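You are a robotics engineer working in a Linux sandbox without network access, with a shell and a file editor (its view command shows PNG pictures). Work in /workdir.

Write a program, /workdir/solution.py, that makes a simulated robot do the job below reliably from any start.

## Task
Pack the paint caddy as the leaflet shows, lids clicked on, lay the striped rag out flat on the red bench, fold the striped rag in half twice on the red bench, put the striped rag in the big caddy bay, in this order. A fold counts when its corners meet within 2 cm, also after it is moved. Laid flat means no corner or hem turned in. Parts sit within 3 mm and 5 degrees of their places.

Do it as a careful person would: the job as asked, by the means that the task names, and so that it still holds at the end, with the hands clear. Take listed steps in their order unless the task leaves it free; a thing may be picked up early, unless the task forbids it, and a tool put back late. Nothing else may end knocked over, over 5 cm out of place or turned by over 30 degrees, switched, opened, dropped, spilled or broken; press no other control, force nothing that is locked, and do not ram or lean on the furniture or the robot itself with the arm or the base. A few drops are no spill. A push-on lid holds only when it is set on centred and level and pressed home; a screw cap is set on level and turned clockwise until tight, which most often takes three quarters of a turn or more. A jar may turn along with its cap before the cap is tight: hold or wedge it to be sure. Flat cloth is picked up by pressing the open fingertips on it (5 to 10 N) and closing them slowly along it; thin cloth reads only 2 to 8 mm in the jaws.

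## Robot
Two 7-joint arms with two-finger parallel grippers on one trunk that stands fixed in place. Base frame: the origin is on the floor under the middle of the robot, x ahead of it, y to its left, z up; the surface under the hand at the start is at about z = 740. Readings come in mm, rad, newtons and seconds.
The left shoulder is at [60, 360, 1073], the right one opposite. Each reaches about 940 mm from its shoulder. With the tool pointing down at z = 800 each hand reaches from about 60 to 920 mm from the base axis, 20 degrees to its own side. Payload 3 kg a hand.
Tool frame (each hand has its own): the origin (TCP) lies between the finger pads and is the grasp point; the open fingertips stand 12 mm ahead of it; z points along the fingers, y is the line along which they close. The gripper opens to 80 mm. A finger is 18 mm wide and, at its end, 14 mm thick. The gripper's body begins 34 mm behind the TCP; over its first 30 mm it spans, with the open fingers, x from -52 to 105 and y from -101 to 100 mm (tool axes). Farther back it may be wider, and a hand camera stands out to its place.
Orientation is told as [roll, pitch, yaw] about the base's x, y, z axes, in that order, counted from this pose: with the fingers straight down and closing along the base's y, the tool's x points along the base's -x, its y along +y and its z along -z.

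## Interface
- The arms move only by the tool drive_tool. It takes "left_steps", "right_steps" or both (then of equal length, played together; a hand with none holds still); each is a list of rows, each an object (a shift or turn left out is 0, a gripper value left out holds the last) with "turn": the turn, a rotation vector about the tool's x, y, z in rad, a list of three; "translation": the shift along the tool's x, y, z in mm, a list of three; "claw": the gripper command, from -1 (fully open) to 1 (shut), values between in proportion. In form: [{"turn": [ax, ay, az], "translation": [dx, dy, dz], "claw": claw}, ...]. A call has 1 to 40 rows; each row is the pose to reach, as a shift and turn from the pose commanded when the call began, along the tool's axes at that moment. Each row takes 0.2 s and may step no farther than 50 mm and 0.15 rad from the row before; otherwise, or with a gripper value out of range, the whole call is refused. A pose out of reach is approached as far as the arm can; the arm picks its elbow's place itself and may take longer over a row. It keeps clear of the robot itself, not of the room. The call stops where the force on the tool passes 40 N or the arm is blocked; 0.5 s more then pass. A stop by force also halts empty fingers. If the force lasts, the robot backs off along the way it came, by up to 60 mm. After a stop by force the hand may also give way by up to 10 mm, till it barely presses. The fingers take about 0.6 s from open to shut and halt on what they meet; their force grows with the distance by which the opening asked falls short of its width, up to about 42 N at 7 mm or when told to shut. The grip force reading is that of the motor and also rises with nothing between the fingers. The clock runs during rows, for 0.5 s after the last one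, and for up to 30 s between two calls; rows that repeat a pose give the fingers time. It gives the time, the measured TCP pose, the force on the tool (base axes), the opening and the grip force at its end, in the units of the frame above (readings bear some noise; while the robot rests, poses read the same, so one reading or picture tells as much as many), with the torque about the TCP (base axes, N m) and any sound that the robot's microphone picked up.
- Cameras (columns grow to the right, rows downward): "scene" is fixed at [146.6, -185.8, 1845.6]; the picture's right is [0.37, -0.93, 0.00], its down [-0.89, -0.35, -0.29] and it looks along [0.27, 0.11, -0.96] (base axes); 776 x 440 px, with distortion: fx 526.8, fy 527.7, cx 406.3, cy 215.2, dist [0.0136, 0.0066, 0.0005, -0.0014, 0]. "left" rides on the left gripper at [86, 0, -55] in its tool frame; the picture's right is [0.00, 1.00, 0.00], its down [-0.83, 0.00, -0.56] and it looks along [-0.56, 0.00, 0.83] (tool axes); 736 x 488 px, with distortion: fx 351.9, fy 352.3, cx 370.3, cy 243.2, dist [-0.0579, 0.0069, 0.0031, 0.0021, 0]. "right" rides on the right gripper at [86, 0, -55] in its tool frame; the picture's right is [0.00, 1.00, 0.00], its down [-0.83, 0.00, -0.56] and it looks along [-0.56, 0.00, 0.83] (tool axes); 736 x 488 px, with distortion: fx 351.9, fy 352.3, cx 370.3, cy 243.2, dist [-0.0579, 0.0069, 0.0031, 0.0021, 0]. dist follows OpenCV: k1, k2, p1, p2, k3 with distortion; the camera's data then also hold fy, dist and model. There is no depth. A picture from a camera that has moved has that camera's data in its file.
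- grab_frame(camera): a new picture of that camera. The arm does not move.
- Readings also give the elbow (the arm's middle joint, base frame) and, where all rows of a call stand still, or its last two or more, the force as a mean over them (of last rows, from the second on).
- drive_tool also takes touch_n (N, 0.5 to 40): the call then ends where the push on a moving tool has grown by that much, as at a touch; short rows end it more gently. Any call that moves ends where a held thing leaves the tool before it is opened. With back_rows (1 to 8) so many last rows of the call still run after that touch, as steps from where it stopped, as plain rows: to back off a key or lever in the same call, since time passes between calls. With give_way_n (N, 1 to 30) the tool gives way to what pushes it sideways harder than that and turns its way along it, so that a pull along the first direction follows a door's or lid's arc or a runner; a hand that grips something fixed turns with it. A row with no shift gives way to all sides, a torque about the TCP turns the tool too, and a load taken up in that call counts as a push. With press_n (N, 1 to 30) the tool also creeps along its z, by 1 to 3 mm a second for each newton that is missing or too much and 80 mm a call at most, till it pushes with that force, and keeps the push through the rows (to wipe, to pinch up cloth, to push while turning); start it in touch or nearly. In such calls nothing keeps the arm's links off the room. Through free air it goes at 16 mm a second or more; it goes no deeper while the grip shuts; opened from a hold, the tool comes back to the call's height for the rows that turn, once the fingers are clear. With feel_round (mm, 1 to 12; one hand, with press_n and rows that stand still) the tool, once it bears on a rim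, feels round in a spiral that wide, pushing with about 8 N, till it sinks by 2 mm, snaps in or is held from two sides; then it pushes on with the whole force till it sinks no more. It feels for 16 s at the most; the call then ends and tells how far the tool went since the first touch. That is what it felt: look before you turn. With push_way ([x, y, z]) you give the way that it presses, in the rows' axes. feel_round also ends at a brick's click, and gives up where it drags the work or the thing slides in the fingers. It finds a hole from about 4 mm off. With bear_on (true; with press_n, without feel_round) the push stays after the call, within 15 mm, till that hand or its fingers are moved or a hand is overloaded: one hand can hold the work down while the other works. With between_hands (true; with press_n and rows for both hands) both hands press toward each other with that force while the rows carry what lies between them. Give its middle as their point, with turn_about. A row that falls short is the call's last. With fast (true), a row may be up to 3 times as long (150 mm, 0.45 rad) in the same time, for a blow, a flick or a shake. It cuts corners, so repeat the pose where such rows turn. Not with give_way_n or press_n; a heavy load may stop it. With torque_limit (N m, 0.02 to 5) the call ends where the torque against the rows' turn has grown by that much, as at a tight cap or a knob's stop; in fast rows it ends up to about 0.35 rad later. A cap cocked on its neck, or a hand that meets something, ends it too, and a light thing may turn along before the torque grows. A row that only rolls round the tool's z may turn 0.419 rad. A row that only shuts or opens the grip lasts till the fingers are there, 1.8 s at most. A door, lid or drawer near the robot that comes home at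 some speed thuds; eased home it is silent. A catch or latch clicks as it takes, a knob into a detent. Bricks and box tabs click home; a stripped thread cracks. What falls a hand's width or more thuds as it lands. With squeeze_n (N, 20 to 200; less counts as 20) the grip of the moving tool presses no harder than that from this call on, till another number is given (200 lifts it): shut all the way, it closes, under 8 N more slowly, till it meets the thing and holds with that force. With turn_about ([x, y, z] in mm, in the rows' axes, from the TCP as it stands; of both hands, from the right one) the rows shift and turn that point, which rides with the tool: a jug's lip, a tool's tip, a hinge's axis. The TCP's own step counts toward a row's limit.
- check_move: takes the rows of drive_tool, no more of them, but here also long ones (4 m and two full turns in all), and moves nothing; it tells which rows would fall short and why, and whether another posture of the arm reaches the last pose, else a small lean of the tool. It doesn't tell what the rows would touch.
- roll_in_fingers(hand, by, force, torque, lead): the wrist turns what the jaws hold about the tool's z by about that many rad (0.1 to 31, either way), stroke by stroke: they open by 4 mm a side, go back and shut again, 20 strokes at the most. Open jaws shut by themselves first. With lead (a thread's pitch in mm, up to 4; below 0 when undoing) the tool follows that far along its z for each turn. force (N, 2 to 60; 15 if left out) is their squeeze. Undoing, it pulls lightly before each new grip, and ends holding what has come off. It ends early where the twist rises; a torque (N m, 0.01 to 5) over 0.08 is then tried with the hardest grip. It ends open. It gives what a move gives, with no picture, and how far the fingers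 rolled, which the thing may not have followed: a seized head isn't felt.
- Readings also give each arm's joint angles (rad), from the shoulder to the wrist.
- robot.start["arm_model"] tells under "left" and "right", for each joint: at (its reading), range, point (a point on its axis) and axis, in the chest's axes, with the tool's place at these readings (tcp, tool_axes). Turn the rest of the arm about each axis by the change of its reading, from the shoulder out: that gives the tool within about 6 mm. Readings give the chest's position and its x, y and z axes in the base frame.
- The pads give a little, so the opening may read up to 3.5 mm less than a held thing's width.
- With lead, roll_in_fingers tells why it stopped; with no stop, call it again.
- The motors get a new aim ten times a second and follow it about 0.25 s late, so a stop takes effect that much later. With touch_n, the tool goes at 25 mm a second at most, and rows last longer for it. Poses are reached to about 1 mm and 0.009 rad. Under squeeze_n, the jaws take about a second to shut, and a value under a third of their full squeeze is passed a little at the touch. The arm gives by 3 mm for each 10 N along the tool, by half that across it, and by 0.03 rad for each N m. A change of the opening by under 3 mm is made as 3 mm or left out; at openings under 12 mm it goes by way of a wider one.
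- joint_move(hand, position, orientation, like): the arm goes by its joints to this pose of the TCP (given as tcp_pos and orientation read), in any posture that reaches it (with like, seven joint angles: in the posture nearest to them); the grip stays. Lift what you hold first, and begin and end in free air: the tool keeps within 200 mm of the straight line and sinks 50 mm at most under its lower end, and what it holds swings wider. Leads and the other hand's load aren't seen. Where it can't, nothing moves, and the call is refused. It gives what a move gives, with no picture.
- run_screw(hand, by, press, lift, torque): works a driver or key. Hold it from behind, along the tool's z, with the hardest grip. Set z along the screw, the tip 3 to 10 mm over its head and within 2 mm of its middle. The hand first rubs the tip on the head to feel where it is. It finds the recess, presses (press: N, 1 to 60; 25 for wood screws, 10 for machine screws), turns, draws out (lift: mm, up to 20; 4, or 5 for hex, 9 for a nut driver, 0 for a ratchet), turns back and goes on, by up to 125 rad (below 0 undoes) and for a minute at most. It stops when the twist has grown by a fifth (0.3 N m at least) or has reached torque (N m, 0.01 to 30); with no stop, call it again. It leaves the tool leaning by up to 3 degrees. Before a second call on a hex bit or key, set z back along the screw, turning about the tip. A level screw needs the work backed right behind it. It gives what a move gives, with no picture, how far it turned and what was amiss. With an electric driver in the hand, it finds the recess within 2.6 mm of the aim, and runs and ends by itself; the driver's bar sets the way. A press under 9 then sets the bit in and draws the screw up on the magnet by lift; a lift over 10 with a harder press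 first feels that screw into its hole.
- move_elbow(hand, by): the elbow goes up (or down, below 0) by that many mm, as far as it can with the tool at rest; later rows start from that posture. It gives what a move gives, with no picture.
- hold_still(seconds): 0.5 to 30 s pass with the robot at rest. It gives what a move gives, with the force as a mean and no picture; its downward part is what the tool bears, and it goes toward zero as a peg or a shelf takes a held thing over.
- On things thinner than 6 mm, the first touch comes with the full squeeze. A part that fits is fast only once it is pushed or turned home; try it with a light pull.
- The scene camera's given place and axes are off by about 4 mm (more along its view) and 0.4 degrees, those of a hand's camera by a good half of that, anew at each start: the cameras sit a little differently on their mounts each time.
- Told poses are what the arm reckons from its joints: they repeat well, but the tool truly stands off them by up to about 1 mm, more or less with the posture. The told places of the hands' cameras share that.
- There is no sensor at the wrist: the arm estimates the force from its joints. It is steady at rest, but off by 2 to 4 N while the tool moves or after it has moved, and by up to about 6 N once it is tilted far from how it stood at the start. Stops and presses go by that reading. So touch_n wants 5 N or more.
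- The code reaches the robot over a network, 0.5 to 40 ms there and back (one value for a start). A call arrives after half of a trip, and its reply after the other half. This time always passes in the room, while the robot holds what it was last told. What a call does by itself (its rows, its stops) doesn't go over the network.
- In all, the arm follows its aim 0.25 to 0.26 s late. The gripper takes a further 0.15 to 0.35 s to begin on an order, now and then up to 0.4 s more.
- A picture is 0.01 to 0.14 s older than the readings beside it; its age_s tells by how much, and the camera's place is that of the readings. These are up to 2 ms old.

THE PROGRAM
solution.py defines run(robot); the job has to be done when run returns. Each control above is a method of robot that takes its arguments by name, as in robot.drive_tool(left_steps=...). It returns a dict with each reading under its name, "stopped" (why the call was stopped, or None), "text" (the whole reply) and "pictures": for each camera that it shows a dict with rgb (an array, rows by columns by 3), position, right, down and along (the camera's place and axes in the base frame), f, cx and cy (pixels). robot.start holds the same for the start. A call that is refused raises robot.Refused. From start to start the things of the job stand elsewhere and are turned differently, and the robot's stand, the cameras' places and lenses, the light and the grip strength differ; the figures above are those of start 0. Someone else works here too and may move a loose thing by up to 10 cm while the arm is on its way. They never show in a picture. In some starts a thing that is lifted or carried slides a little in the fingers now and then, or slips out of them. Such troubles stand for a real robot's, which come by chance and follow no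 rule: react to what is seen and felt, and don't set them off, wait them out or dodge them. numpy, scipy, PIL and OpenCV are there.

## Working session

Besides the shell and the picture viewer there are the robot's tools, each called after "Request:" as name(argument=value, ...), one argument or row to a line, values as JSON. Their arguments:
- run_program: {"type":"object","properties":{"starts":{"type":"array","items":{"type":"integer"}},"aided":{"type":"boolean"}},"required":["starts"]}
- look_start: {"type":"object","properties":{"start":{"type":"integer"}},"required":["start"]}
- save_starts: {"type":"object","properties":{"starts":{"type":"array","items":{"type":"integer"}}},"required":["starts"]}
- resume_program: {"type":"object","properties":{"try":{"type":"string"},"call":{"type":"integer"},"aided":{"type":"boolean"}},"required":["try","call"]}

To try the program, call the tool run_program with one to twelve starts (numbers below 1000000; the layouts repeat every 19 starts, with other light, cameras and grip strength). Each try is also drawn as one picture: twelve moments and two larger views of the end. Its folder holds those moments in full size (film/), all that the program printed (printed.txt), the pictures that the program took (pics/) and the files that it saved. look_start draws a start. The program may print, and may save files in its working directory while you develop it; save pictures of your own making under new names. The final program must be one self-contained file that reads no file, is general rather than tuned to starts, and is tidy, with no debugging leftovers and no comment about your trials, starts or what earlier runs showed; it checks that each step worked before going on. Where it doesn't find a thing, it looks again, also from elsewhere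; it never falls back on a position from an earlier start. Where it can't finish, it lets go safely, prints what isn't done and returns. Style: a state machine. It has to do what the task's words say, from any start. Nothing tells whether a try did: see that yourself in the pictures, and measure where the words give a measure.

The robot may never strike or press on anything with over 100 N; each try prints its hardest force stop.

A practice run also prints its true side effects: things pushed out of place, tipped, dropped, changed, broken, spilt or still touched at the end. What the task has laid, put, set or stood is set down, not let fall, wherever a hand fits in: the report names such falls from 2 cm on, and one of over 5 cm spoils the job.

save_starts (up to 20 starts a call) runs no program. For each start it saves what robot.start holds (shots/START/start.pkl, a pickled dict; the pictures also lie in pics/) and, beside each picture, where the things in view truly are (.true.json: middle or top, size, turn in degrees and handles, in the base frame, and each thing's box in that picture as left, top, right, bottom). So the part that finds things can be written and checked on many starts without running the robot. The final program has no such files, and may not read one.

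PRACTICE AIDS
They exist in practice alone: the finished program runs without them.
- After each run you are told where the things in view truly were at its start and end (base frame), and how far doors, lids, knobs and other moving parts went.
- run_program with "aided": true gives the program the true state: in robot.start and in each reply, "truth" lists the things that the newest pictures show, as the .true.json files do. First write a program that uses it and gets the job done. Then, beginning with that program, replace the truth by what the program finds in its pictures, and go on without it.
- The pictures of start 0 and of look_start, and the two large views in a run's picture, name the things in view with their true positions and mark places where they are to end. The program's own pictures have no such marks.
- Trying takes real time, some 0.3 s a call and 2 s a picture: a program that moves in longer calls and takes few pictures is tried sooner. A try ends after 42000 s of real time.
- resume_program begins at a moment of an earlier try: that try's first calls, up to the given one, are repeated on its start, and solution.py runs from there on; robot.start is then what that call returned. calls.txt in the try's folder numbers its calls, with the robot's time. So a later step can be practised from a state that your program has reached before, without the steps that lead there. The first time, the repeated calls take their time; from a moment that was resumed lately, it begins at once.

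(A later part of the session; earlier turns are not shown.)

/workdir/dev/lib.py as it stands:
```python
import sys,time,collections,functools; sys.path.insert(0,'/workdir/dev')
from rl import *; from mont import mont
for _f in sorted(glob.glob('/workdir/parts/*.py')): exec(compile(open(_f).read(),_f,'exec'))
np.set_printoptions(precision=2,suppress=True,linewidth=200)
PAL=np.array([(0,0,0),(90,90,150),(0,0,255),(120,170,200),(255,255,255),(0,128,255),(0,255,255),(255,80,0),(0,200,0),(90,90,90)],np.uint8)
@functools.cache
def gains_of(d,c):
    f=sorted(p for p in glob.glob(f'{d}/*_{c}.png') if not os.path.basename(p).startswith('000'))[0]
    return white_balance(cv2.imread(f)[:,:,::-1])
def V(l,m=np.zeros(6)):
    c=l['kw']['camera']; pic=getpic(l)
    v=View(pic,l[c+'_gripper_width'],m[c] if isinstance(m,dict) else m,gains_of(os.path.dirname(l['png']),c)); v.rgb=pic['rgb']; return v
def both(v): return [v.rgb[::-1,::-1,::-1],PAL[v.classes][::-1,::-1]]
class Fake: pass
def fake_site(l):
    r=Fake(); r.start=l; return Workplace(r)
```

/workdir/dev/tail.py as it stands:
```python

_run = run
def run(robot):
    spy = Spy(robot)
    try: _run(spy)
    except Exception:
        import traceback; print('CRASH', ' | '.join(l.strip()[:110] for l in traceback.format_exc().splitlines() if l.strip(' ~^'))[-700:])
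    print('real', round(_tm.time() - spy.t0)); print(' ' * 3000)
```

```bash
cd /workdir; cat dev/build.sh; echo ----; cat dev/e6.py; echo -----; cat dev/x7.py; echo ------; cat dev/v034.py; echo -----
```

```text
#!/bin/bash
cd /workdir; cat parts/*.py dev/spy.py "$@" dev/tail.py > solution.py; python3 -c "import ast;ast.parse(open('/workdir/solution.py').read())" && wc -l solution.py
----

# ---- dev hooks
_TAB = np.array([[531.0, 46.0], [640.0, 79.0], [627.0, 158.0], [654.0, 35.0], [681.0, 46.0], [681.0, 96.0], [631.0, 196.0], [688.0, 162.0], [731.0, 196.0], [631.0, 46.0], [581.0, 96.0], [581.0, 46.0], [616.0, -42.0], [669.0, 177.0], [631.0, 46.0], [731.0, 196.0], [699.0, 20.0], [679.0, 84.0], [632.0, 85.0]])
_ch = Folder.check_hold
def _check_hold(self):
    for h in self.site.busy: self.site.robot.grab_frame(camera=h)
    _ch(self)
Folder.check_hold = _check_hold
def _true(f, tag, frame=None):
    t = f.site.robot.truth.get('striped rag')
    if t:
        c = np.array(t['own_corners'], float)
        if frame is not None: c = within(frame, c)
        d = c[:, None] - c
        print('TRUE', tag, c.round().astype(int).tolist(), 'xy', round(np.linalg.norm(d[..., :2], axis=2).max()), '3d', round(np.linalg.norm(d, axis=2).max()), t['lies_open'], t['top_z'])
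_ne = Folder.is_neat
def _is_neat(self):
    r = _ne(self); o = self.outline
    print('QUAD', self.folds, r, side_lengths(self.corners).round().tolist(), o.gaps(self.corners).round().tolist(), round(o.area / side_lengths(self.corners).mean(axis=1).prod(), 3))
    if r or self.folds: _true(self, self.folds)
    return r
Folder.is_neat = _is_neat
_rs = run_states
CAP = 5200
def run_states(robot, steps, state):
    def wrap_(k, f):
        def g():
            print('==', k.name, getattr(f.__self__, 'name', ''), round(_tm.time() - robot.t0))
            if _tm.time() - robot.t0 > CAP and k.name not in ('READ_RAG', 'CHECK_BAY', 'STOW_RAG'): raise RuntimeError('cap')
            return f()
        return g
    if State.READ_RAG in steps: variant(robot)
    else: robot.layout = int(np.linalg.norm(_TAB - robot.truth['striped rag']['centre'][:2], axis=1).argmin()) if 'striped rag' in robot.truth else 0
    return _rs(robot, {k: wrap_(k, f) for k, f in steps.items()}, state)
def variant(robot): pass
-----

def T(site, tag, frame=None, cam='scene'):
    if cam: site.robot.grab_frame(camera=cam)
    t = site.robot.truth['striped rag']; c = np.array(t['own_corners'], float)
    if frame is not None: c = within(frame, c)
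    print('RAG', tag, (c - (0, 0, 740)).round().astype(int).tolist(), t['lies_open'], t['top_z'] - 740, 'w', [site.arms.width(h) for h in HANDS], '#', site.robot.n)
    return c
_fa = Folder.find_again
def _find_again(self, frame, guess, reach):
    l = _fa(self, frame, guess, reach); self.last = l
    print('RAG refound', ((l - guess) * (1, 1, 57.3)).round(1).tolist()); T(self.site, 'mid', l, None)
    return l
Folder.find_again = _find_again
_lh = Folder.let_hem_go
def _lgo(self, way):
    fr = getattr(self, 'last', None)
    T(self.site, 'over', fr, None)
    if fr is not None: print('RAG hands', [(within(fr, self.arms.place(h)) - (0, 0, 740)).round().tolist() for h in HANDS])
    _lh(self, way)
    T(self.site, 'gone', fr, 'left'); self.site.robot.grab_frame(camera='right')
Folder.let_hem_go = _lgo
_sh = Folder.stroke_hem
def _stroke(self, *a):
    _sh(self, *a); T(self.site, 'stroked', subframe(self.last, -a[-1], 0), 'left'); self.site.robot.grab_frame(camera='right'); self.last = None
Folder.stroke_hem = _stroke
_pt = Folder.pull_taut
def _pull(self, slack):
    fr = between(self.arms.aim['right'][0], self.arms.aim['left'][0]); T(self.site, f"lifted {norm(self.arms.aim['right'][0] - self.arms.aim['left'][0]) / 2:.0f}", fr, 'left')
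    r = _pt(self, slack); T(self.site, f'taut {r:.0f}', fr, 'left'); self.site.robot.grab_frame(camera='right')
    return r
Folder.pull_taut = _pull
def go_on(f, state, n):
    steps = dict(FOLD_ONCE=f.fold_over, FOLD_TWICE=f.fold_over)
    for _ in range(n):
        print('==', state.name, round(_tm.time() - f.site.robot.t0), '#', f.site.robot.n)
        if state in (State.DONE, State.HANG_RAG): break
        state = (steps.get(state.name) or getattr(f, state.name.lower()))()
_lb = Folder.left_behind
def _left(self, source):
    r = _lb(self, source); T(self.site, f'behind {r}', source, 'right')
    return r
Folder.left_behind = _left
_pi = Folder.pinch
def _pinch(self, poses, opening, anchor=(0, 0), check=True):
    _pi(self, poses, opening, anchor, check)
    if not check:
        for h in HANDS: self.site.robot.grab_frame(camera=h)
Folder.pinch = _pinch
------

CAP = 5300
_ne3 = Folder.is_neat
def closeups(f, tag, hand, c, z, stands):
    for yaw, pitch, roll, d in stands:
        axes = attitude(yaw, pitch, roll)
        f.site.look_at(hand, at(c, z) + 12 * axes[:, 0] * -0, d, axes)
        print('CLOSE', tag, f.site.robot.n)
def _neat3(self):
    r = _ne3(self); t = self.site.robot.truth['striped rag']
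    c = np.array(t['own_corners'], float); tag = getattr(self, 'tag', None); self.tag = None
    if tag == 1 and r:
        for k in (0, 3):
            closeups(self, 'f1', 'left', self.corners[k], 745, [(-1.2, 0.1, 0, 170), (-0.3, 0.55, 0, 180)])
        self.site.retreat()
    if self.folds == 2:
        r = np.ptp(c, axis=0).max() < 45
        if tag == 2 and r:
            closeups(self, 'f2', 'left', c[:, :2].mean(axis=0), 745, [(-0.8, 0.6, 0, 170), (-0.8, 0.0, 0, 150), (0.0, 0.0, 0, 150), (-1.57, 0.0, 0, 150), (-0.8, -0.3, 0, 150)])
            self.site.retreat()
    return r
Folder.is_neat = _neat3
_fo = Folder.fold_over
def _fold(self):
    r = _fo(self); self.tag = self.folds
    return r
Folder.fold_over = _fold
_st = Folder.stow_rag
def _stow(self):
    site = self.site
    fr = subframe(site.caddy, 0, 0, -math.pi / 2)
    T(site, 'staged', fr, None)
    r = _st(self)
    if r is State.CHECK_BAY:
        T(site, 'bay', fr, 'right')
        c = np.array(site.robot.truth['striped rag']['own_corners'], float)[:, :2].mean(axis=0)
        closeups(self, 'bay', 'right', c, 750, [(0.0, 0.6, 0, 190), (0.0, 0.3, 0.3, 190), (0.0, 0.9, -0.2, 190)])
    return r
Folder.stow_rag = _stow
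_cb = Folder.check_bay
def _bay(self):
    r = _cb(self)
    if r is State.DONE and _tm.time() - self.site.robot.t0 < CAP - 1700:
        print('RAG again'); self.folds = 0
        return _cb(self)
    return r
Folder.check_bay = _bay
-----
```

```bash
cd /workdir; sed -n 272,300p parts/50_rag.py; cat dev/spy.py; cat dev/tail.py; cat dev/ctx.py; ls data runs | head -80
```

```text
        path = [(60, height, 0), (0, BENCH_Z + 45, 0)]
        self.drape(at(place, 0), [-1], path, (260, 400), (0.0, -0.5, 0.5), height)
        self.let_go(JAW)

    # -- seeing how far the work has come

    def read_rag(self):
        """See how the rag lies, and go on from there."""
        site = self.site
        site.clutter = np.zeros((0, 3))
        if self.spot is None:
            if self.hangs and self.part_in_bay() is not None:
                return State.CHECK_BAY
            views = [self.blanked(hand, view) for hand, view in zip(HANDS, site.overview(self.hangs + 1))]
            self.spot = rag_on_bench(site, views).middle
        self.see("left", self.spot, (470, 340, 290)[self.folds])
        site.retreat()
        neat, hems = self.is_neat(), self.outline.hems(self.held_at)
        share = self.outline.area / (RAG_LONG * RAG_SHORT)
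        if hems and share > 0.85 and self.smoothed < (1 if neat else 2):
            self.strokes = self.outline.wanting(*hems[0], corners=not self.smoothed)
            return State.SMOOTH_RAG
        if neat:
            self.done = self.folds + 1
            return (State.FOLD_ONCE, State.FOLD_TWICE, State.STOW_RAG)[self.folds]
        return self.begin_anew(hems)

    def begin_anew(self, hems):
        """Spread the rag by a long edge if one lies open; else hang it, if it is folded near a loose corner."""

import pickle as _pk, time as _tm
class Spy:
    def __init__(s, robot):
        s._r = robot; s.start = robot.start; s.Refused = robot.Refused; s.n = 0; s.log = []; s.truth = {}; s.t0=_tm.time()
        s._note(robot.start)
    def _note(s, r):
        for t in r.get('truth') or []: s.truth[t['name']] = t
    def __getattr__(s, name):
        def call(**kw):
            t = _tm.time()
            try: r = getattr(s._r, name)(**kw)
            except s.Refused as e:
                print('  REFUSED', name, e); raise
            s.n += 1; s._note(r)
            d = {k: v for k, v in r.items() if k != 'pictures'}
            d['call'] = name; d['kw'] = kw; d['n'] = s.n
            d['cams'] = {c: {k: v for k, v in p.items() if k != 'rgb'} for c, p in (r.get('pictures') or {}).items()}
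            with open('log.pkl', 'ab') as f: _pk.dump(d, f)
            if name in ('drive_tool', 'joint_move', 'hold_still', 'move_elbow'):
                hs = [h for h in ('left', 'right') if h + '_steps' in kw or kw.get('hand') == h] or ['left', 'right']
                known = ('time', 'left_', 'right_', 'chest', 'left joints', 'right joints')
                extra = [l for l in r['text'].split('\n') if not l.startswith(known)]
                o = {k: v for k, v in kw.items() if not k.endswith('_steps')}
                print(f"  #{s.n} t={r['time']} r={_tm.time()-t:.1f}", *[f"{h[0].upper()}{len(kw.get(h+'_steps',[]))} {r[h+'_tcp_pos']} o{r[h+'_orientation']} F{r[h+'_contact_force']} w{r[h+'_gripper_width']}" for h in hs], o or '', extra or '')
            elif name == 'grab_frame': print(f"  #{s.n} pic {kw['camera']}")
            else: print(f"  #{s.n} {name} {r['text'][:200]}")
            return r
        return call

_run = run
def run(robot):
    spy = Spy(robot)
    try: _run(spy)
    except Exception:
        import traceback; print('CRASH', ' | '.join(l.strip()[:110] for l in traceback.format_exc().splitlines() if l.strip(' ~^'))[-700:])
    print('real', round(_tm.time() - spy.t0)); print(' ' * 3000)
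import sys,re
from rl import *
d=f'/workdir/runs/{sys.argv[1]}'; L={l['n']:l for l in readlog(d)}
a,b=int(sys.argv[2]),int(sys.argv[3])
for line in open(d+'/printed.txt'):
    m=re.match(r'\s+#(\d+) ',line)
    if m: n=int(m.group(1))
    elif 'n' not in dir(): continue
    if a<=n<=b:
        if not m: print(line.rstrip()[:150]); continue
        l=L[n]
        if l['call']=='grab_frame': print(n,'pic',l['kw']['camera']); continue
        if 'left_tcp_pos' not in l or l['call']=='check_move': print(n,l['call']); continue
        hs=[h for h in('left','right') if h+'_steps' in l['kw'] or l['kw'].get('hand')==h]
        ex=[x for x in l['text'].split('\n') if not x.startswith(('time','left_','right_','chest','left j','right j'))]
        print(n,l['call'][:5],*[f"{h[0]}{len(l['kw'].get(h+'_steps',[]))} {np.round(l[h+'_tcp_pos']).astype(int)} o{np.round(l[h+'_orientation'],2)} q{np.round(l[h+'_joint angles'],2)} w{l[h+'_gripper_width']}" for h in hs],{k:v for k,v in l['kw'].items() if k in('touch_n','press_n')} or '',' '.join(ex)[:260])
data:
034_start104
034_start114
034_start117
034_start119
034_start120
034_start122
034_start125
034_start127
034_start130
034_start78
034_start91
034_start96
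cu034.pkl

runs:
002_start0
003_start0
003_start19
004_start19
004_start21
004_start28
004_start31
004_start34
004_start35
005_start1
005_start12
005_start2
005_start3
005_start4
005_start5
005_start6
005_start9
006_start9
007_start9
008_start9
009_start9
010_start9
011_start9
012_start9
013_start9
014_start9
015_start9
016_start9
017_start9
018_start9
019_start9
020_start9
021_start9
022_start9
023_start38
023_start39
023_start40
023_start41
023_start43
023_start45
023_start46
023_start50
023_start51
023_start54
023_start55
023_start56
024_start39
025_start46
026_start26
026_start27
026_start29
026_start30
026_start32
026_start33
026_start42
026_start43
026_start44
026_start47
026_start53
026_start54
027_start43
028_start43
029_start43
030_start43
```

```bash
cd /workdir; python3 dev/ctx.py 034_start104 1018 1030; python3 dev/ctx.py 034_start78 684 694; cat dev/s_fold.py; cat dev/t_dry.py
```

```text
1018 drive l1 [660 384 765] o[0.01 0.01 1.07] q[-0.35  0.69  0.3   1.97 -0.36  0.55  1.27] w59.9 r1 [660  23 762] o[0.01 0.   2.34] q[-0.08  1.23  0.9   1.39 -1.04  1.04 -1.3 ] w59.6  
1019 drive l7 [660 384 856] o[0.01 0.01 1.07] q[-0.4   0.5   0.36  2.02 -0.26  0.69  1.2 ] w59.9 r7 [660  24 851] o[0.01 0.   2.34] q[-0.13  1.1   1.    1.44 -0.97  1.15 -1.31] w59.6  
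== READ_RAG  3826
1020 drive l20 [ 651  205 1119] o[-0.   0.5  0. ] q[-0.21  0.65  0.69  1.1  -0.19  1.97  0.43] w79.9 r20 [ 561 -399 1069] o[ 0.44  0.35 -0.01] q[-1.21  0.22  1.06  1.92  0.21  1.51 -0.1 ] w59.6  
1021 pic left
1022 joint r0 [ 560 -400 1070] o[ 0.45  0.35 -0.  ] q[-0.41  0.12  0.2   1.91  0.34  1.55 -0.22] w59.6  
QUAD 0 False [[403.0, 433.0], [160.0, 281.0]] [24.0, 17.0, 48.0, 11.0] 0.872
1023 drive l17 [459 286 850] o[ 0.   -0.   -1.16] q[-0.65  0.08  0.8   2.71 -0.16  0.37 -0.85] w44.0 r17 [595 -16 849] o[-0.  0.  2.] q[ 0.09  0.64  0.52  1.87 -0.45  0.75 -1.14] w43.7  
1024 drive l3 [459 286 782] o[ 0.02 -0.   -1.15] q[-0.42  0.35  0.45  2.64 -0.75  0.23 -0.41] w44.0 r3 [595 -17 782] o[-0.02  0.    2.  ] q[ 0.14  0.76  0.44  1.85 -0.53  0.62 -1.09] w43.7  
1025 drive l2 [460 286 760] o[ 0.02 -0.   -1.15] q[-0.32  0.42  0.34  2.6  -0.86  0.19 -0.32] w44.0 r2 [596 -17 759] o[-0.02  0.    2.  ] q[ 0.16  0.81  0.42  1.83 -0.55  0.6  -1.08] w43.7 {'touch_n': 10} 
1026 drive l3 [460 286 753] o[ 0.02 -0.   -1.15] q[-0.3   0.44  0.31  2.59 -0.88  0.18 -0.3 ] w44.0 r3 [596 -16 753] o[-0.02  0.    2.  ] q[ 0.16  0.82  0.41  1.82 -0.56  0.59 -1.08] w43.7 {'press_n': 8.0} 
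1027 drive l14 [459 286 753] o[ 0.02  0.   -1.15] q[-0.3   0.44  0.31  2.59 -0.88  0.18 -0.29] w39.2 r14 [596 -16 753] o[-0.02  0.    1.99] q[ 0.17  0.82  0.41  1.82 -0.56  0.59 -1.07] w38.9 {'press_n': 8.0} stops so far: 1, the hardest at 40 N stopped in row 5 (left hand): the force on the tool passed its limit at 40 N (the readings are from after the stop); the commanded pose is now the measured one
Setback in READ_RAG: the move was stopped (stopped in row 5 (left hand): the force on the tool passed its limit at 40 N (the readings are from after t
== RECOVER  3847
1028 drive l1 [459 286 753] o[ 0.02 -0.   -1.15] q[-0.3   0.44  0.31  2.59 -0.88  0.18 -0.29] w39.2 r1 [596 -16 753] o[-0.02  0.    1.99] q[ 0.17  0.82  0.41  1.82 -0.56  0.59 -1.07] w38.9  stops so far: 1, the hardest at 40 N
1029 drive r5 [597 -16 909] o[-0.02  0.    1.99] q[ 0.05  0.52  0.57  1.88 -0.38  0.83 -1.18] w38.9  stops so far: 1, the hardest at 40 N
1030 drive l5 [460 286 909] o[ 0.02 -0.   -1.15] q[-0.66 -0.2   0.89  2.71  0.27  0.56 -1.16] w39.2  stops so far: 1, the hardest at 40 N
== READ_RAG  3856
684 drive l3 [646  77 804] o[ 0.  0. -0.] q[ 0.34  0.69  0.11  1.8  -0.13  0.66  0.53] w0.0  
== READ_RAG  1814
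685 drive l10 [ 616  288 1118] o[-0.01  0.5  -0.  ] q[0.03 0.36 0.09 1.42 0.03 1.85 0.13] w79.6  
686 pic left
QUAD 0 False [[434.0, 435.0], [293.0, 295.0]] [4.0, 2.0, 20.0, 4.0] 0.997
687 drive l14 [399 490 847] o[ 0.   -0.   -1.61] q[-0.12 -0.03 -0.25  2.84 -0.01  0.33 -1.97] w43.5 r14 [377  89 849] o[0.01 0.   1.53] q[ 0.57  0.39  0.37  2.22 -0.25  0.58 -0.4 ] w43.7  
688 drive l3 [400 490 779] o[ 0.02 -0.   -1.62] q[-0.22  0.25 -0.08  2.8   0.31  0.08 -2.22] w43.5 r3 [377  89 782] o[-0.01 -0.    1.52] q[ 0.64  0.55  0.28  2.19 -0.36  0.44 -0.32] w43.7  
689 drive l2 [400 491 757] o[ 0.02 -0.   -1.62] q[-0.29  0.34  0.    2.77  0.34  0.02 -2.25] w43.5 r2 [377  88 760] o[-0.01 -0.    1.52] q[ 0.66  0.6   0.25  2.17 -0.38  0.4  -0.3 ] w43.7 {'touch_n': 10} 
690 drive l3 [400 491 754] o[ 0.02  0.   -1.62] q[-0.31  0.35  0.02  2.77  0.34  0.   -2.25] w43.5 r3 [377  88 754] o[-0.01 -0.    1.52] q[ 0.67  0.61  0.25  2.17 -0.39  0.39 -0.29] w43.7 {'press_n': 8.0} 
691 drive l14 [400 490 754] o[ 0.03  0.   -1.62] q[-0.32  0.35  0.03  2.77  0.34 -0.01 -2.25] w38.4 r14 [377  89 754] o[-0.03  0.    1.52] q[ 0.7   0.61  0.22  2.17 -0.41  0.39 -0.27] w38.9 {'press_n': 8.0} stops so far: 1, the hardest at 43 N stopped in row 5 (left hand): the force on the tool passed its limit at 43 N (the readings are from after the stop); the commanded pose is now the measured one
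Setback in READ_RAG: the move was stopped (stopped in row 5 (left hand): the force on the tool passed its limit at 43 N (the readings are from after t
== RECOVER  1827
692 drive l1 [400 490 754] o[ 0.03  0.   -1.62] q[-0.32  0.35  0.03  2.77  0.34 -0.01 -2.25] w38.4 r1 [377  89 754] o[-0.03  0.    1.52] q[ 0.7   0.61  0.22  2.17 -0.41  0.38 -0.27] w38.9  stops so far: 1, the hardest at 43 N
693 drive r5 [377  88 909] o[-0.03  0.    1.52] q[ 0.56  0.25  0.4   2.23 -0.19  0.68 -0.43] w38.6  stops so far: 1, the hardest at 43 N
694 drive l5 [401 491 910] o[ 0.03  0.   -1.62] q[-0.12 -0.26 -0.28  2.84 -0.12  0.52 -1.9 ] w38.4  stops so far: 1, the hardest at 43 N
== READ_RAG  1833
import sys,glob,re,ast,numpy as np
np.set_printoptions(linewidth=200)
for d in sorted(glob.glob(f'/workdir/runs/{sys.argv[1]}_start*/'),key=lambda d:int(d.split('start')[1][:-1])):
    s=d.split('start')[1][:-1]; st=last=''; seq=''
    for line in open(d+'printed.txt'):
        if line.startswith('=='):
            st=line.split()[1]; seq+={'HANG_RAG':'h','SPAN_RAG':'n','SPREAD_RAG':'S','SMOOTH_RAG':'m','FOLD_ONCE':'1','FOLD_TWICE':'2','TURN_RAG':'t','CHECK_BAY':'B','RECOVER':'!','CENTRE_RAG':'c','SEARCH':'?'}.get(st,''); t=line.split()[-1]
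        if line.startswith('RAG mid'): mid=ast.literal_eval(re.search(r'\[\[.*?\]\]',line).group(0))
        m=re.match(r'RAG (stroked|mock\S*|bay\S*|staged) (\[\[.*?\]\])',line)
        if not m or (m.group(1)=='staged' and last=='staged'): continue
        last=m.group(1)
        c=np.array(ast.literal_eval(m.group(2)))
        if st=='FOLD_ONCE':
            top=np.array(mid)[:,2]>50; out=[]
            for sg in (1,-1):
                k=c[:,1]*sg>0
                try: a,b=c[k&top][0],c[k&~top][0]; out.append(f'dx{a[0]-b[0]:4d} dy{a[1]-b[1]:4d} z{b[2]:3d}{a[2]:3d}')
                except IndexError: out.append('?')
            print(s,'F1 far',out[0],'| near',out[1]); order=np.array([ (0 if not t_ else 1) if y<0 else (3 if not t_ else 2) for t_,y in zip(top,c[:,1])]).argsort()
        else:
            c=c[order]; dd=c[:,None]-c
            print(s,'   ',m.group(1).ljust(22),'x',c[:,0]-c[0,0],'y',c[:,1]-c[0,1],'z',c[:,2],'xy',round(np.linalg.norm(dd[...,:2],axis=2).max()),'3d',round(np.linalg.norm(dd,axis=2).max()))
        continue
    print(s,'==',seq,t)
from lib import *
import traceback
def layout(s):
    T={}
    for f in glob.glob(f'/workdir/shots/{s}/pics/*.true.json'):
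        j=json.load(open(f)); j=j if isinstance(j,list) else j.get('things',j)
        T.update({t['name']:t for t in j})
    return T
LF=[(262,235),(232,177),(234,220),(233,207),(188,229),(259,282),(191,151),(245,240),(241,248),(166,132),(193,166),(244,255),(240,297),(216,140),(228,175),(223,160),(223,215),(205,259),(246,254)]
class Bot:
    class Refused(Exception): pass
    def __init__(s):
        s.p={h:PARKING[h] for h in HANDS}; s.w={h:80 for h in HANDS}; s.start=s.read(); s.t=0; s.worst={}; s.state=''
    def read(s,stopped=None):
        r={'stopped':stopped,'text':''}
        for h,(p,a) in s.p.items():
            r[h+'_tcp_pos']=p; r[h+'_orientation']=Rotation.from_matrix(a@FINGERS_DOWN).as_euler('xyz'); r[h+'_gripper_width']=max(s.w[h],3); r[h+'_joint angles']=[0,0,0,0,0,1,0]
        return r
    def drive_tool(s,**kw):
        for h in HANDS:
            p,a=s.p[h]
            for st in kw.get(h+'_steps',[]):
                q,b=p+a@st['translation'],a@turned(st['turn'])
                assert norm(q-s.p[h][0])<=50 and norm(turn_between(b,s.p[h][1]))<=.15
                s.p[h]=q,b
                if 'claw' in st: s.w[h]=(1-st['claw'])*40
                for k,v in (('far',stretch(h,q,b)-700),('near',235-stretch(h,q,b)),('twist',100*(abs(angles(h,q,b)[1])-2.7)),('hit',-clearance(q,b,s.w[h],s.obs))):
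                    if v>0: s.worst[s.state,h,k]=max(s.worst.get((s.state,h,k),0),round(v))
        s.t+=.5+.2*len(kw.get('left_steps') or kw['right_steps'])
        return s.read('the force on the tool' if kw.get('touch_n')==5 else None)
def poly(site,pts,stripe=0.0):
    g=Grid(site.bench,640,2.0); m=cv2.fillPoly(np.zeros(g.xy.shape[:2],np.uint8),[((np.array(pts)-g.origin)/2)[:,::-1].round().astype(np.int32)],1)>0
    return Outline(g,m,(g.xy@heading(stripe+math.pi/2))%48<8,m|~m)
def dry(s,verbose=False):
    T=layout(s); b=Bot(); site=Workplace(b); f=Folder(site)
    xy=lambda t:np.array(t.get('centre',t.get('top')))[:2]
    cad=xy(next(t for n,t in T.items() if n=='paint caddy')); site.caddy=at(cad,0); site.bench=at(cad+(155,275),0)
    site.leaflet=at(cad+LF[s%19]-(0,210),0)
    site.packed=set(PARTS); site.mounts={h:np.zeros(6) for h in HANDS}; b.obs=site.obstacles()
    rag=T['striped rag']; c=np.array(rag['own_corners'])[:,:2]; f.spot=np.array(rag['centre'][:2])
    site.look=lambda h:None; site.find_caddy_from_above=lambda:site.look_at("right", at(placed(site.caddy, BAY_MIDDLE + (50, 0)), CADDY_FLOOR), 330, attitude(site.caddy[2], 0.5))
    cur=[poly(site,[c[2],c[2]-(280,0),c[2]-(300,60),c[2]-(280,120),c[2]-(40,140),c[2]-(0,90)])]; lanes=[]
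    def see(hand,spot,distance):
        site.look_at(hand,at(spot+(0.2*distance,0),740),distance,attitude(0,.5))
        f.outline=cur[0]; return cur[0]
    f.see=see; dr=f.drape; chir=(-1)**(s//19+s)*CH
    def drape(frame,ways,path,size,*a,**k):
        l=dr(frame,ways,path,size,*a,**k); lanes.append(((l-site.caddy)*(1,1,57.3)).round().astype(int).tolist())
        way=-np.sign(within(l,f.spot)[0]); lanes[-1].append(int(way))
        if path is TRAIL_PATH: cur[0]=poly(site,placed(l,[(0,0),(-240,90),(-480,0),(-240,-90)]),l[2]+chir*.6); lanes.pop()
        elif path is SPAN_PATH: cur[0]=poly(site,placed(l,[(0,255),(-way*230,105),(-way*170,0),(-way*230,-105),(0,-255)]),l[2]+math.pi/2+(way*.57 if LONG else -way*.57)); lanes.pop()
        else: d,e=size[0]-28,214; cur[0]=poly(site,placed(l,[(way*18,e),(-way*d,e),(-way*d,-e),(way*18,-e)]),l[2]+math.pi/2)
        return l
    f.drape=drape
    def fa(frame,l,reach):
        d,e=((218,146),(148,109))[f.folds]; cur[0]=poly(site,placed(l,[(0,e),(d,e),(d,-e),(0,-e)])); return l
    f.find_again=fa; f.left_behind=lambda s:False; ne=f.is_neat; f.is_neat=lambda:ne() and f.spreads>=int(os.environ.get('SP',1)); f.fold_once=f.fold_twice=f.fold_over; tu=f.turn_rag
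    def turn():
        r=tu(); cur[0]=poly(site,placed(at(f.spot,f.yaw),QUADRANTS*(74,109))); return r
    f.turn_rag=turn; sh=f.stroke_hem
    def stroke(l,g,i,onward):
        sh(l,g,i,onward); d,e=((218,146),(148,109))[f.folds-1]; cur[0]=poly(site,placed(subframe(l,-onward,0),[(0,e),(d,e),(d,-e),(0,-e)])); lanes[-1].append(round(onward))
    f.stroke_hem=stroke
    pp=f.pinch_pose
    def pinch_pose(hand,spot,yaw,*a):
        r=pp(hand,spot,yaw,*a)
        if not r: print('  nopinch',b.state,hand,spot.round(),[(l,round(stretch(hand,at(spot,PINCH_Z),attitude(yaw,-l))),round(clearance(at(spot,PINCH_Z),attitude(yaw,-l),46,b.obs))) for l in (a[0] if a else (0,.15,-.15,.3,-.3))])
        return r
    f.pinch_pose=pinch_pose
    st=State.READ_RAG; n=0
    try:
        while st is not State.CHECK_BAY and n<22:
            if verbose: print(st.name,None if f.corners is None else f.corners.round().tolist())
            b.state=st.name; n+=1; st=getattr(f,st.name.lower())()
    except Setback as e: print('  SETBACK',b.state,e)
    print(LONG,s,site.bench[:2],n,round(b.t),str(lanes).replace(' ',''),' '.join(f'{k[0][:7]}/{k[1][0]}/{k[2]}={v}' for k,v in b.worst.items()))
import lib; lib.print=lambda *a:None; lib.match_pattern=lambda v,p,z,m,*a:(m,1)
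for LONG,CH in eval(os.environ.get("K","((1,1),(1,-1),(0,1))")):
    for s in map(int,sys.argv[1:] or range(19)): dry(s,'V' in os.environ)
```

```bash
cd /workdir/dev; cat s_st.py | head -40; python3 s_st.py 034 2>&1 | cut -c1-200 | head -50; cat e9.py
```

```text
import sys,glob,re,ast,numpy as np
for d in sorted(glob.glob(f'/workdir/runs/{sys.argv[1]}_start*/'),key=lambda d:int(d.split('start')[1][:-1])):
    s=d.split('start')[1][:-1]; st=''; ws=[]; c0=None
    for line in open(d+'printed.txt'):
        if line.startswith('=='): st=line.split()[1]; ws=[]
        if st!='STOW_RAG': continue
        m=re.match(r'\s+#(\d+) .* R\d+ \[(.*?)\] o.* F(\[.*?\]) w(\S+)',line)
        if m: ws.append((m.group(1),m.group(2).split(',')[2],m.group(4),'press' in line))
        if line.startswith('RAG staged'): c0=np.array(ast.literal_eval(re.search(r'\[\[.*?\]\]',line).group(0)))
        if line.startswith('Setback'): print(s,'miss',[w[:3] for w in ws if w[3]])
        if line.startswith('RAG bay'):
            c=np.array(ast.literal_eval(re.search(r'\[\[.*?\]\]',line).group(0))); dx=(c-c0)[:,0]
            k=max(i for i,w in enumerate(ws) if w[3])
            print(s,'bay ',[w[:3] for w in ws if w[3]],ws[k+1][2],'shift',np.sort(dx-np.median(dx)).round())
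78 bay  [('549', ' 755.4', '32.8'), ('550', ' 754.8', '4.4')] 4.0 shift [-2.  0.  0.  0.]
78 miss [('852', ' 755.6', '31.7'), ('853', ' 756.4', '0.2')]
78 miss [('869', ' 755.2', '33.0'), ('870', ' 756.1', '0.0')]
78 miss [('886', ' 755.3', '31.5'), ('887', ' 755.9', '0.0')]
78 miss [('903', ' 755.5', '32.3'), ('904', ' 755.3', '0.0')]
78 miss [('920', ' 755.5', '32.1'), ('921', ' 754.8', '0.0')]
78 miss [('937', ' 755.2', '31.7'), ('938', ' 754.8', '0.0')]
78 miss [('954', ' 755.5', '32.5'), ('955', ' 754.8', '0.0')]
78 miss [('971', ' 755.4', '32.8'), ('972', ' 754.8', '0.0')]
78 miss [('988', ' 755.5', '31.9'), ('989', ' 754.9', '0.0')]
78 miss [('1005', ' 755.4', '32.5'), ('1006', ' 754.9', '0.0')]
78 miss [('1022', ' 755.2', '32.5'), ('1023', ' 754.6', '0.0')]
78 miss [('1039', ' 755.4', '31.9'), ('1040', ' 755.0', '0.0')]
78 miss [('1056', ' 755.5', '31.9'), ('1057', ' 754.8', '0.0')]
78 miss [('1073', ' 755.3', '32.8'), ('1074', ' 754.9', '0.0')]
78 miss [('1090', ' 755.6', '31.7'), ('1091', ' 754.7', '0.0')]
78 miss [('1107', ' 755.4', '31.9'), ('1108', ' 754.6', '0.0')]
78 miss [('1124', ' 755.3', '32.1'), ('1125', ' 754.9', '0.0')]
78 miss [('1141', ' 755.4', '32.3'), ('1142', ' 754.6', '0.0')]
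78 miss [('1158', ' 755.1', '32.1'), ('1159', ' 754.7', '0.0')]
78 miss [('1175', ' 755.4', '32.8'), ('1176', ' 754.7', '0.0')]
78 miss [('1199', ' 755.5', '32.5'), ('1200', ' 755.1', '0.0')]
78 miss [('1216', ' 755.5', '32.1'), ('1217', ' 754.8', '0.0')]
91 miss [('573', ' 755.7', '32.3'), ('574', ' 755.7', '0.0')]
91 miss [('590', ' 755.0', '31.9'), ('591', ' 755.4', '0.0')]
91 miss [('607', ' 754.8', '31.5'), ('608', ' 755.0', '0.0')]
91 miss [('624', ' 755.2', '31.9'), ('625', ' 755.0', '0.0')]
91 miss [('641', ' 755.4', '31.9'), ('642', ' 754.8', '0.0')]
91 miss [('658', ' 755.2', '32.3'), ('659', ' 754.8', '0.0')]
91 miss [('675', ' 755.0', '31.9'), ('676', ' 754.7', '0.0')]
91 miss [('692', ' 755.3', '32.3'), ('693', ' 754.5', '0.0')]
91 miss [('709', ' 755.1', '31.9'), ('710', ' 754.5', '0.0')]
91 miss [('726', ' 755.2', '31.5'), ('727', ' 754.8', '0.0')]
91 miss [('743', ' 755.4', '32.7'), ('744', ' 754.6', '0.0')]
91 miss [('760', ' 755.1', '31.5'), ('761', ' 754.5', '0.0')]
91 miss [('777', ' 755.0', '31.9'), ('778', ' 754.4', '0.0')]
91 miss [('795', ' 755.3', '31.5'), ('796', ' 754.5', '0.0')]
91 miss [('812', ' 755.2', '31.9'), ('813', ' 754.6', '0.0')]
91 miss [('829', ' 755.5', '32.7'), ('830', ' 754.6', '0.0')]
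91 miss [('846', ' 755.4', '32.7'), ('847', ' 754.5', '0.0')]
91 miss [('863', ' 755.3', '31.9'), ('864', ' 754.5', '0.0')]
91 miss [('880', ' 755.2', '31.9'), ('881', ' 754.5', '0.0')]
91 miss [('897', ' 755.1', '32.3'), ('898', ' 754.5', '0.0')]
91 miss [('915', ' 755.4', '32.3'), ('916', ' 754.8', '0.0')]
91 miss [('932', ' 755.0', '32.7'), ('933', ' 754.5', '0.0')]
91 miss [('949', ' 755.1', '32.3'), ('950', ' 754.9', '0.0')]
91 miss [('966', ' 755.1', '32.3'), ('967', ' 754.6', '0.0')]
96 bay  [('537', ' 756.5', '32.0'), ('538', ' 754.8', '4.2')] 3.6 shift [-4. -2.  2.  2.]
96 bay  [('865', ' 755.7', '32.5'), ('866', ' 754.7', '6.3')] 4.2 shift [-3. -1.  1.  4.]
96 bay  [('1091', ' 755.5', '32.6'), ('1092', ' 755.1', '4.1')] 3.7 shift [-3.  0.  0.  3.]
def run(robot):
    global PINCH_FORCE
    site = dev_site(robot); f = Folder(site); arms = site.arms; f.spot = np.array([510., 200]); f.folds = 2; f.yaw = 0.0
    robot.drive_tool(left_steps=[{}], right_steps=[{}], squeeze_n=200)
    f.see("left", f.spot, 290); f.is_neat(); f.turn_rag()
    f.see("left", f.spot, 290); f.is_neat(); site.retreat()
    frame = subframe(between(f.corners[1], f.corners[2]), 0, 0, math.pi / 2)
    for hold, opening, tilt, x, PINCH_FORCE, lean in VARIANTS:
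        T(site, f'before {hold} {opening} {tilt} {x} {PINCH_FORCE} {lean}', frame, None)
        inward = heading(frame[2] + math.pi / 2)
        poses = shifted({"right": (np.zeros(3), attitude(0, lean))}, frame, (x - 12 * math.sin(lean) * -1, hold - opening / 2, PINCH_Z + 3))
        site.go("right", poses["right"][0] + 40 * UP, poses["right"][1], opening=opening)
        f.pinch(tilted(poses, inward, tilt), opening, inward, check=False); site.busy = []
        T(site, 'closed', frame, 'right')
        arms.move("right", arms.aim["right"][0] + 15 * UP, speed=60)
        T(site, 'lifted', frame, None)
        if arms.width("right") > 0.7:
            arms.move("right", arms.aim["right"][0] - 8 * UP, speed=60)
            arms.jaws(["right"], [24]); arms.move("right", arms.aim["right"][0] + 40 * UP)
            T(site, 'gone', frame, 'right')
VARIANTS = ((18, 28, .08, 0, 10, -0.35), (18, 28, .11, -92, 8, 0), (18, 28, .11, -60, 8, 0), (18, 28, .11, -30, 8, 0), (18, 28, .11, 0, 8, 0))
```

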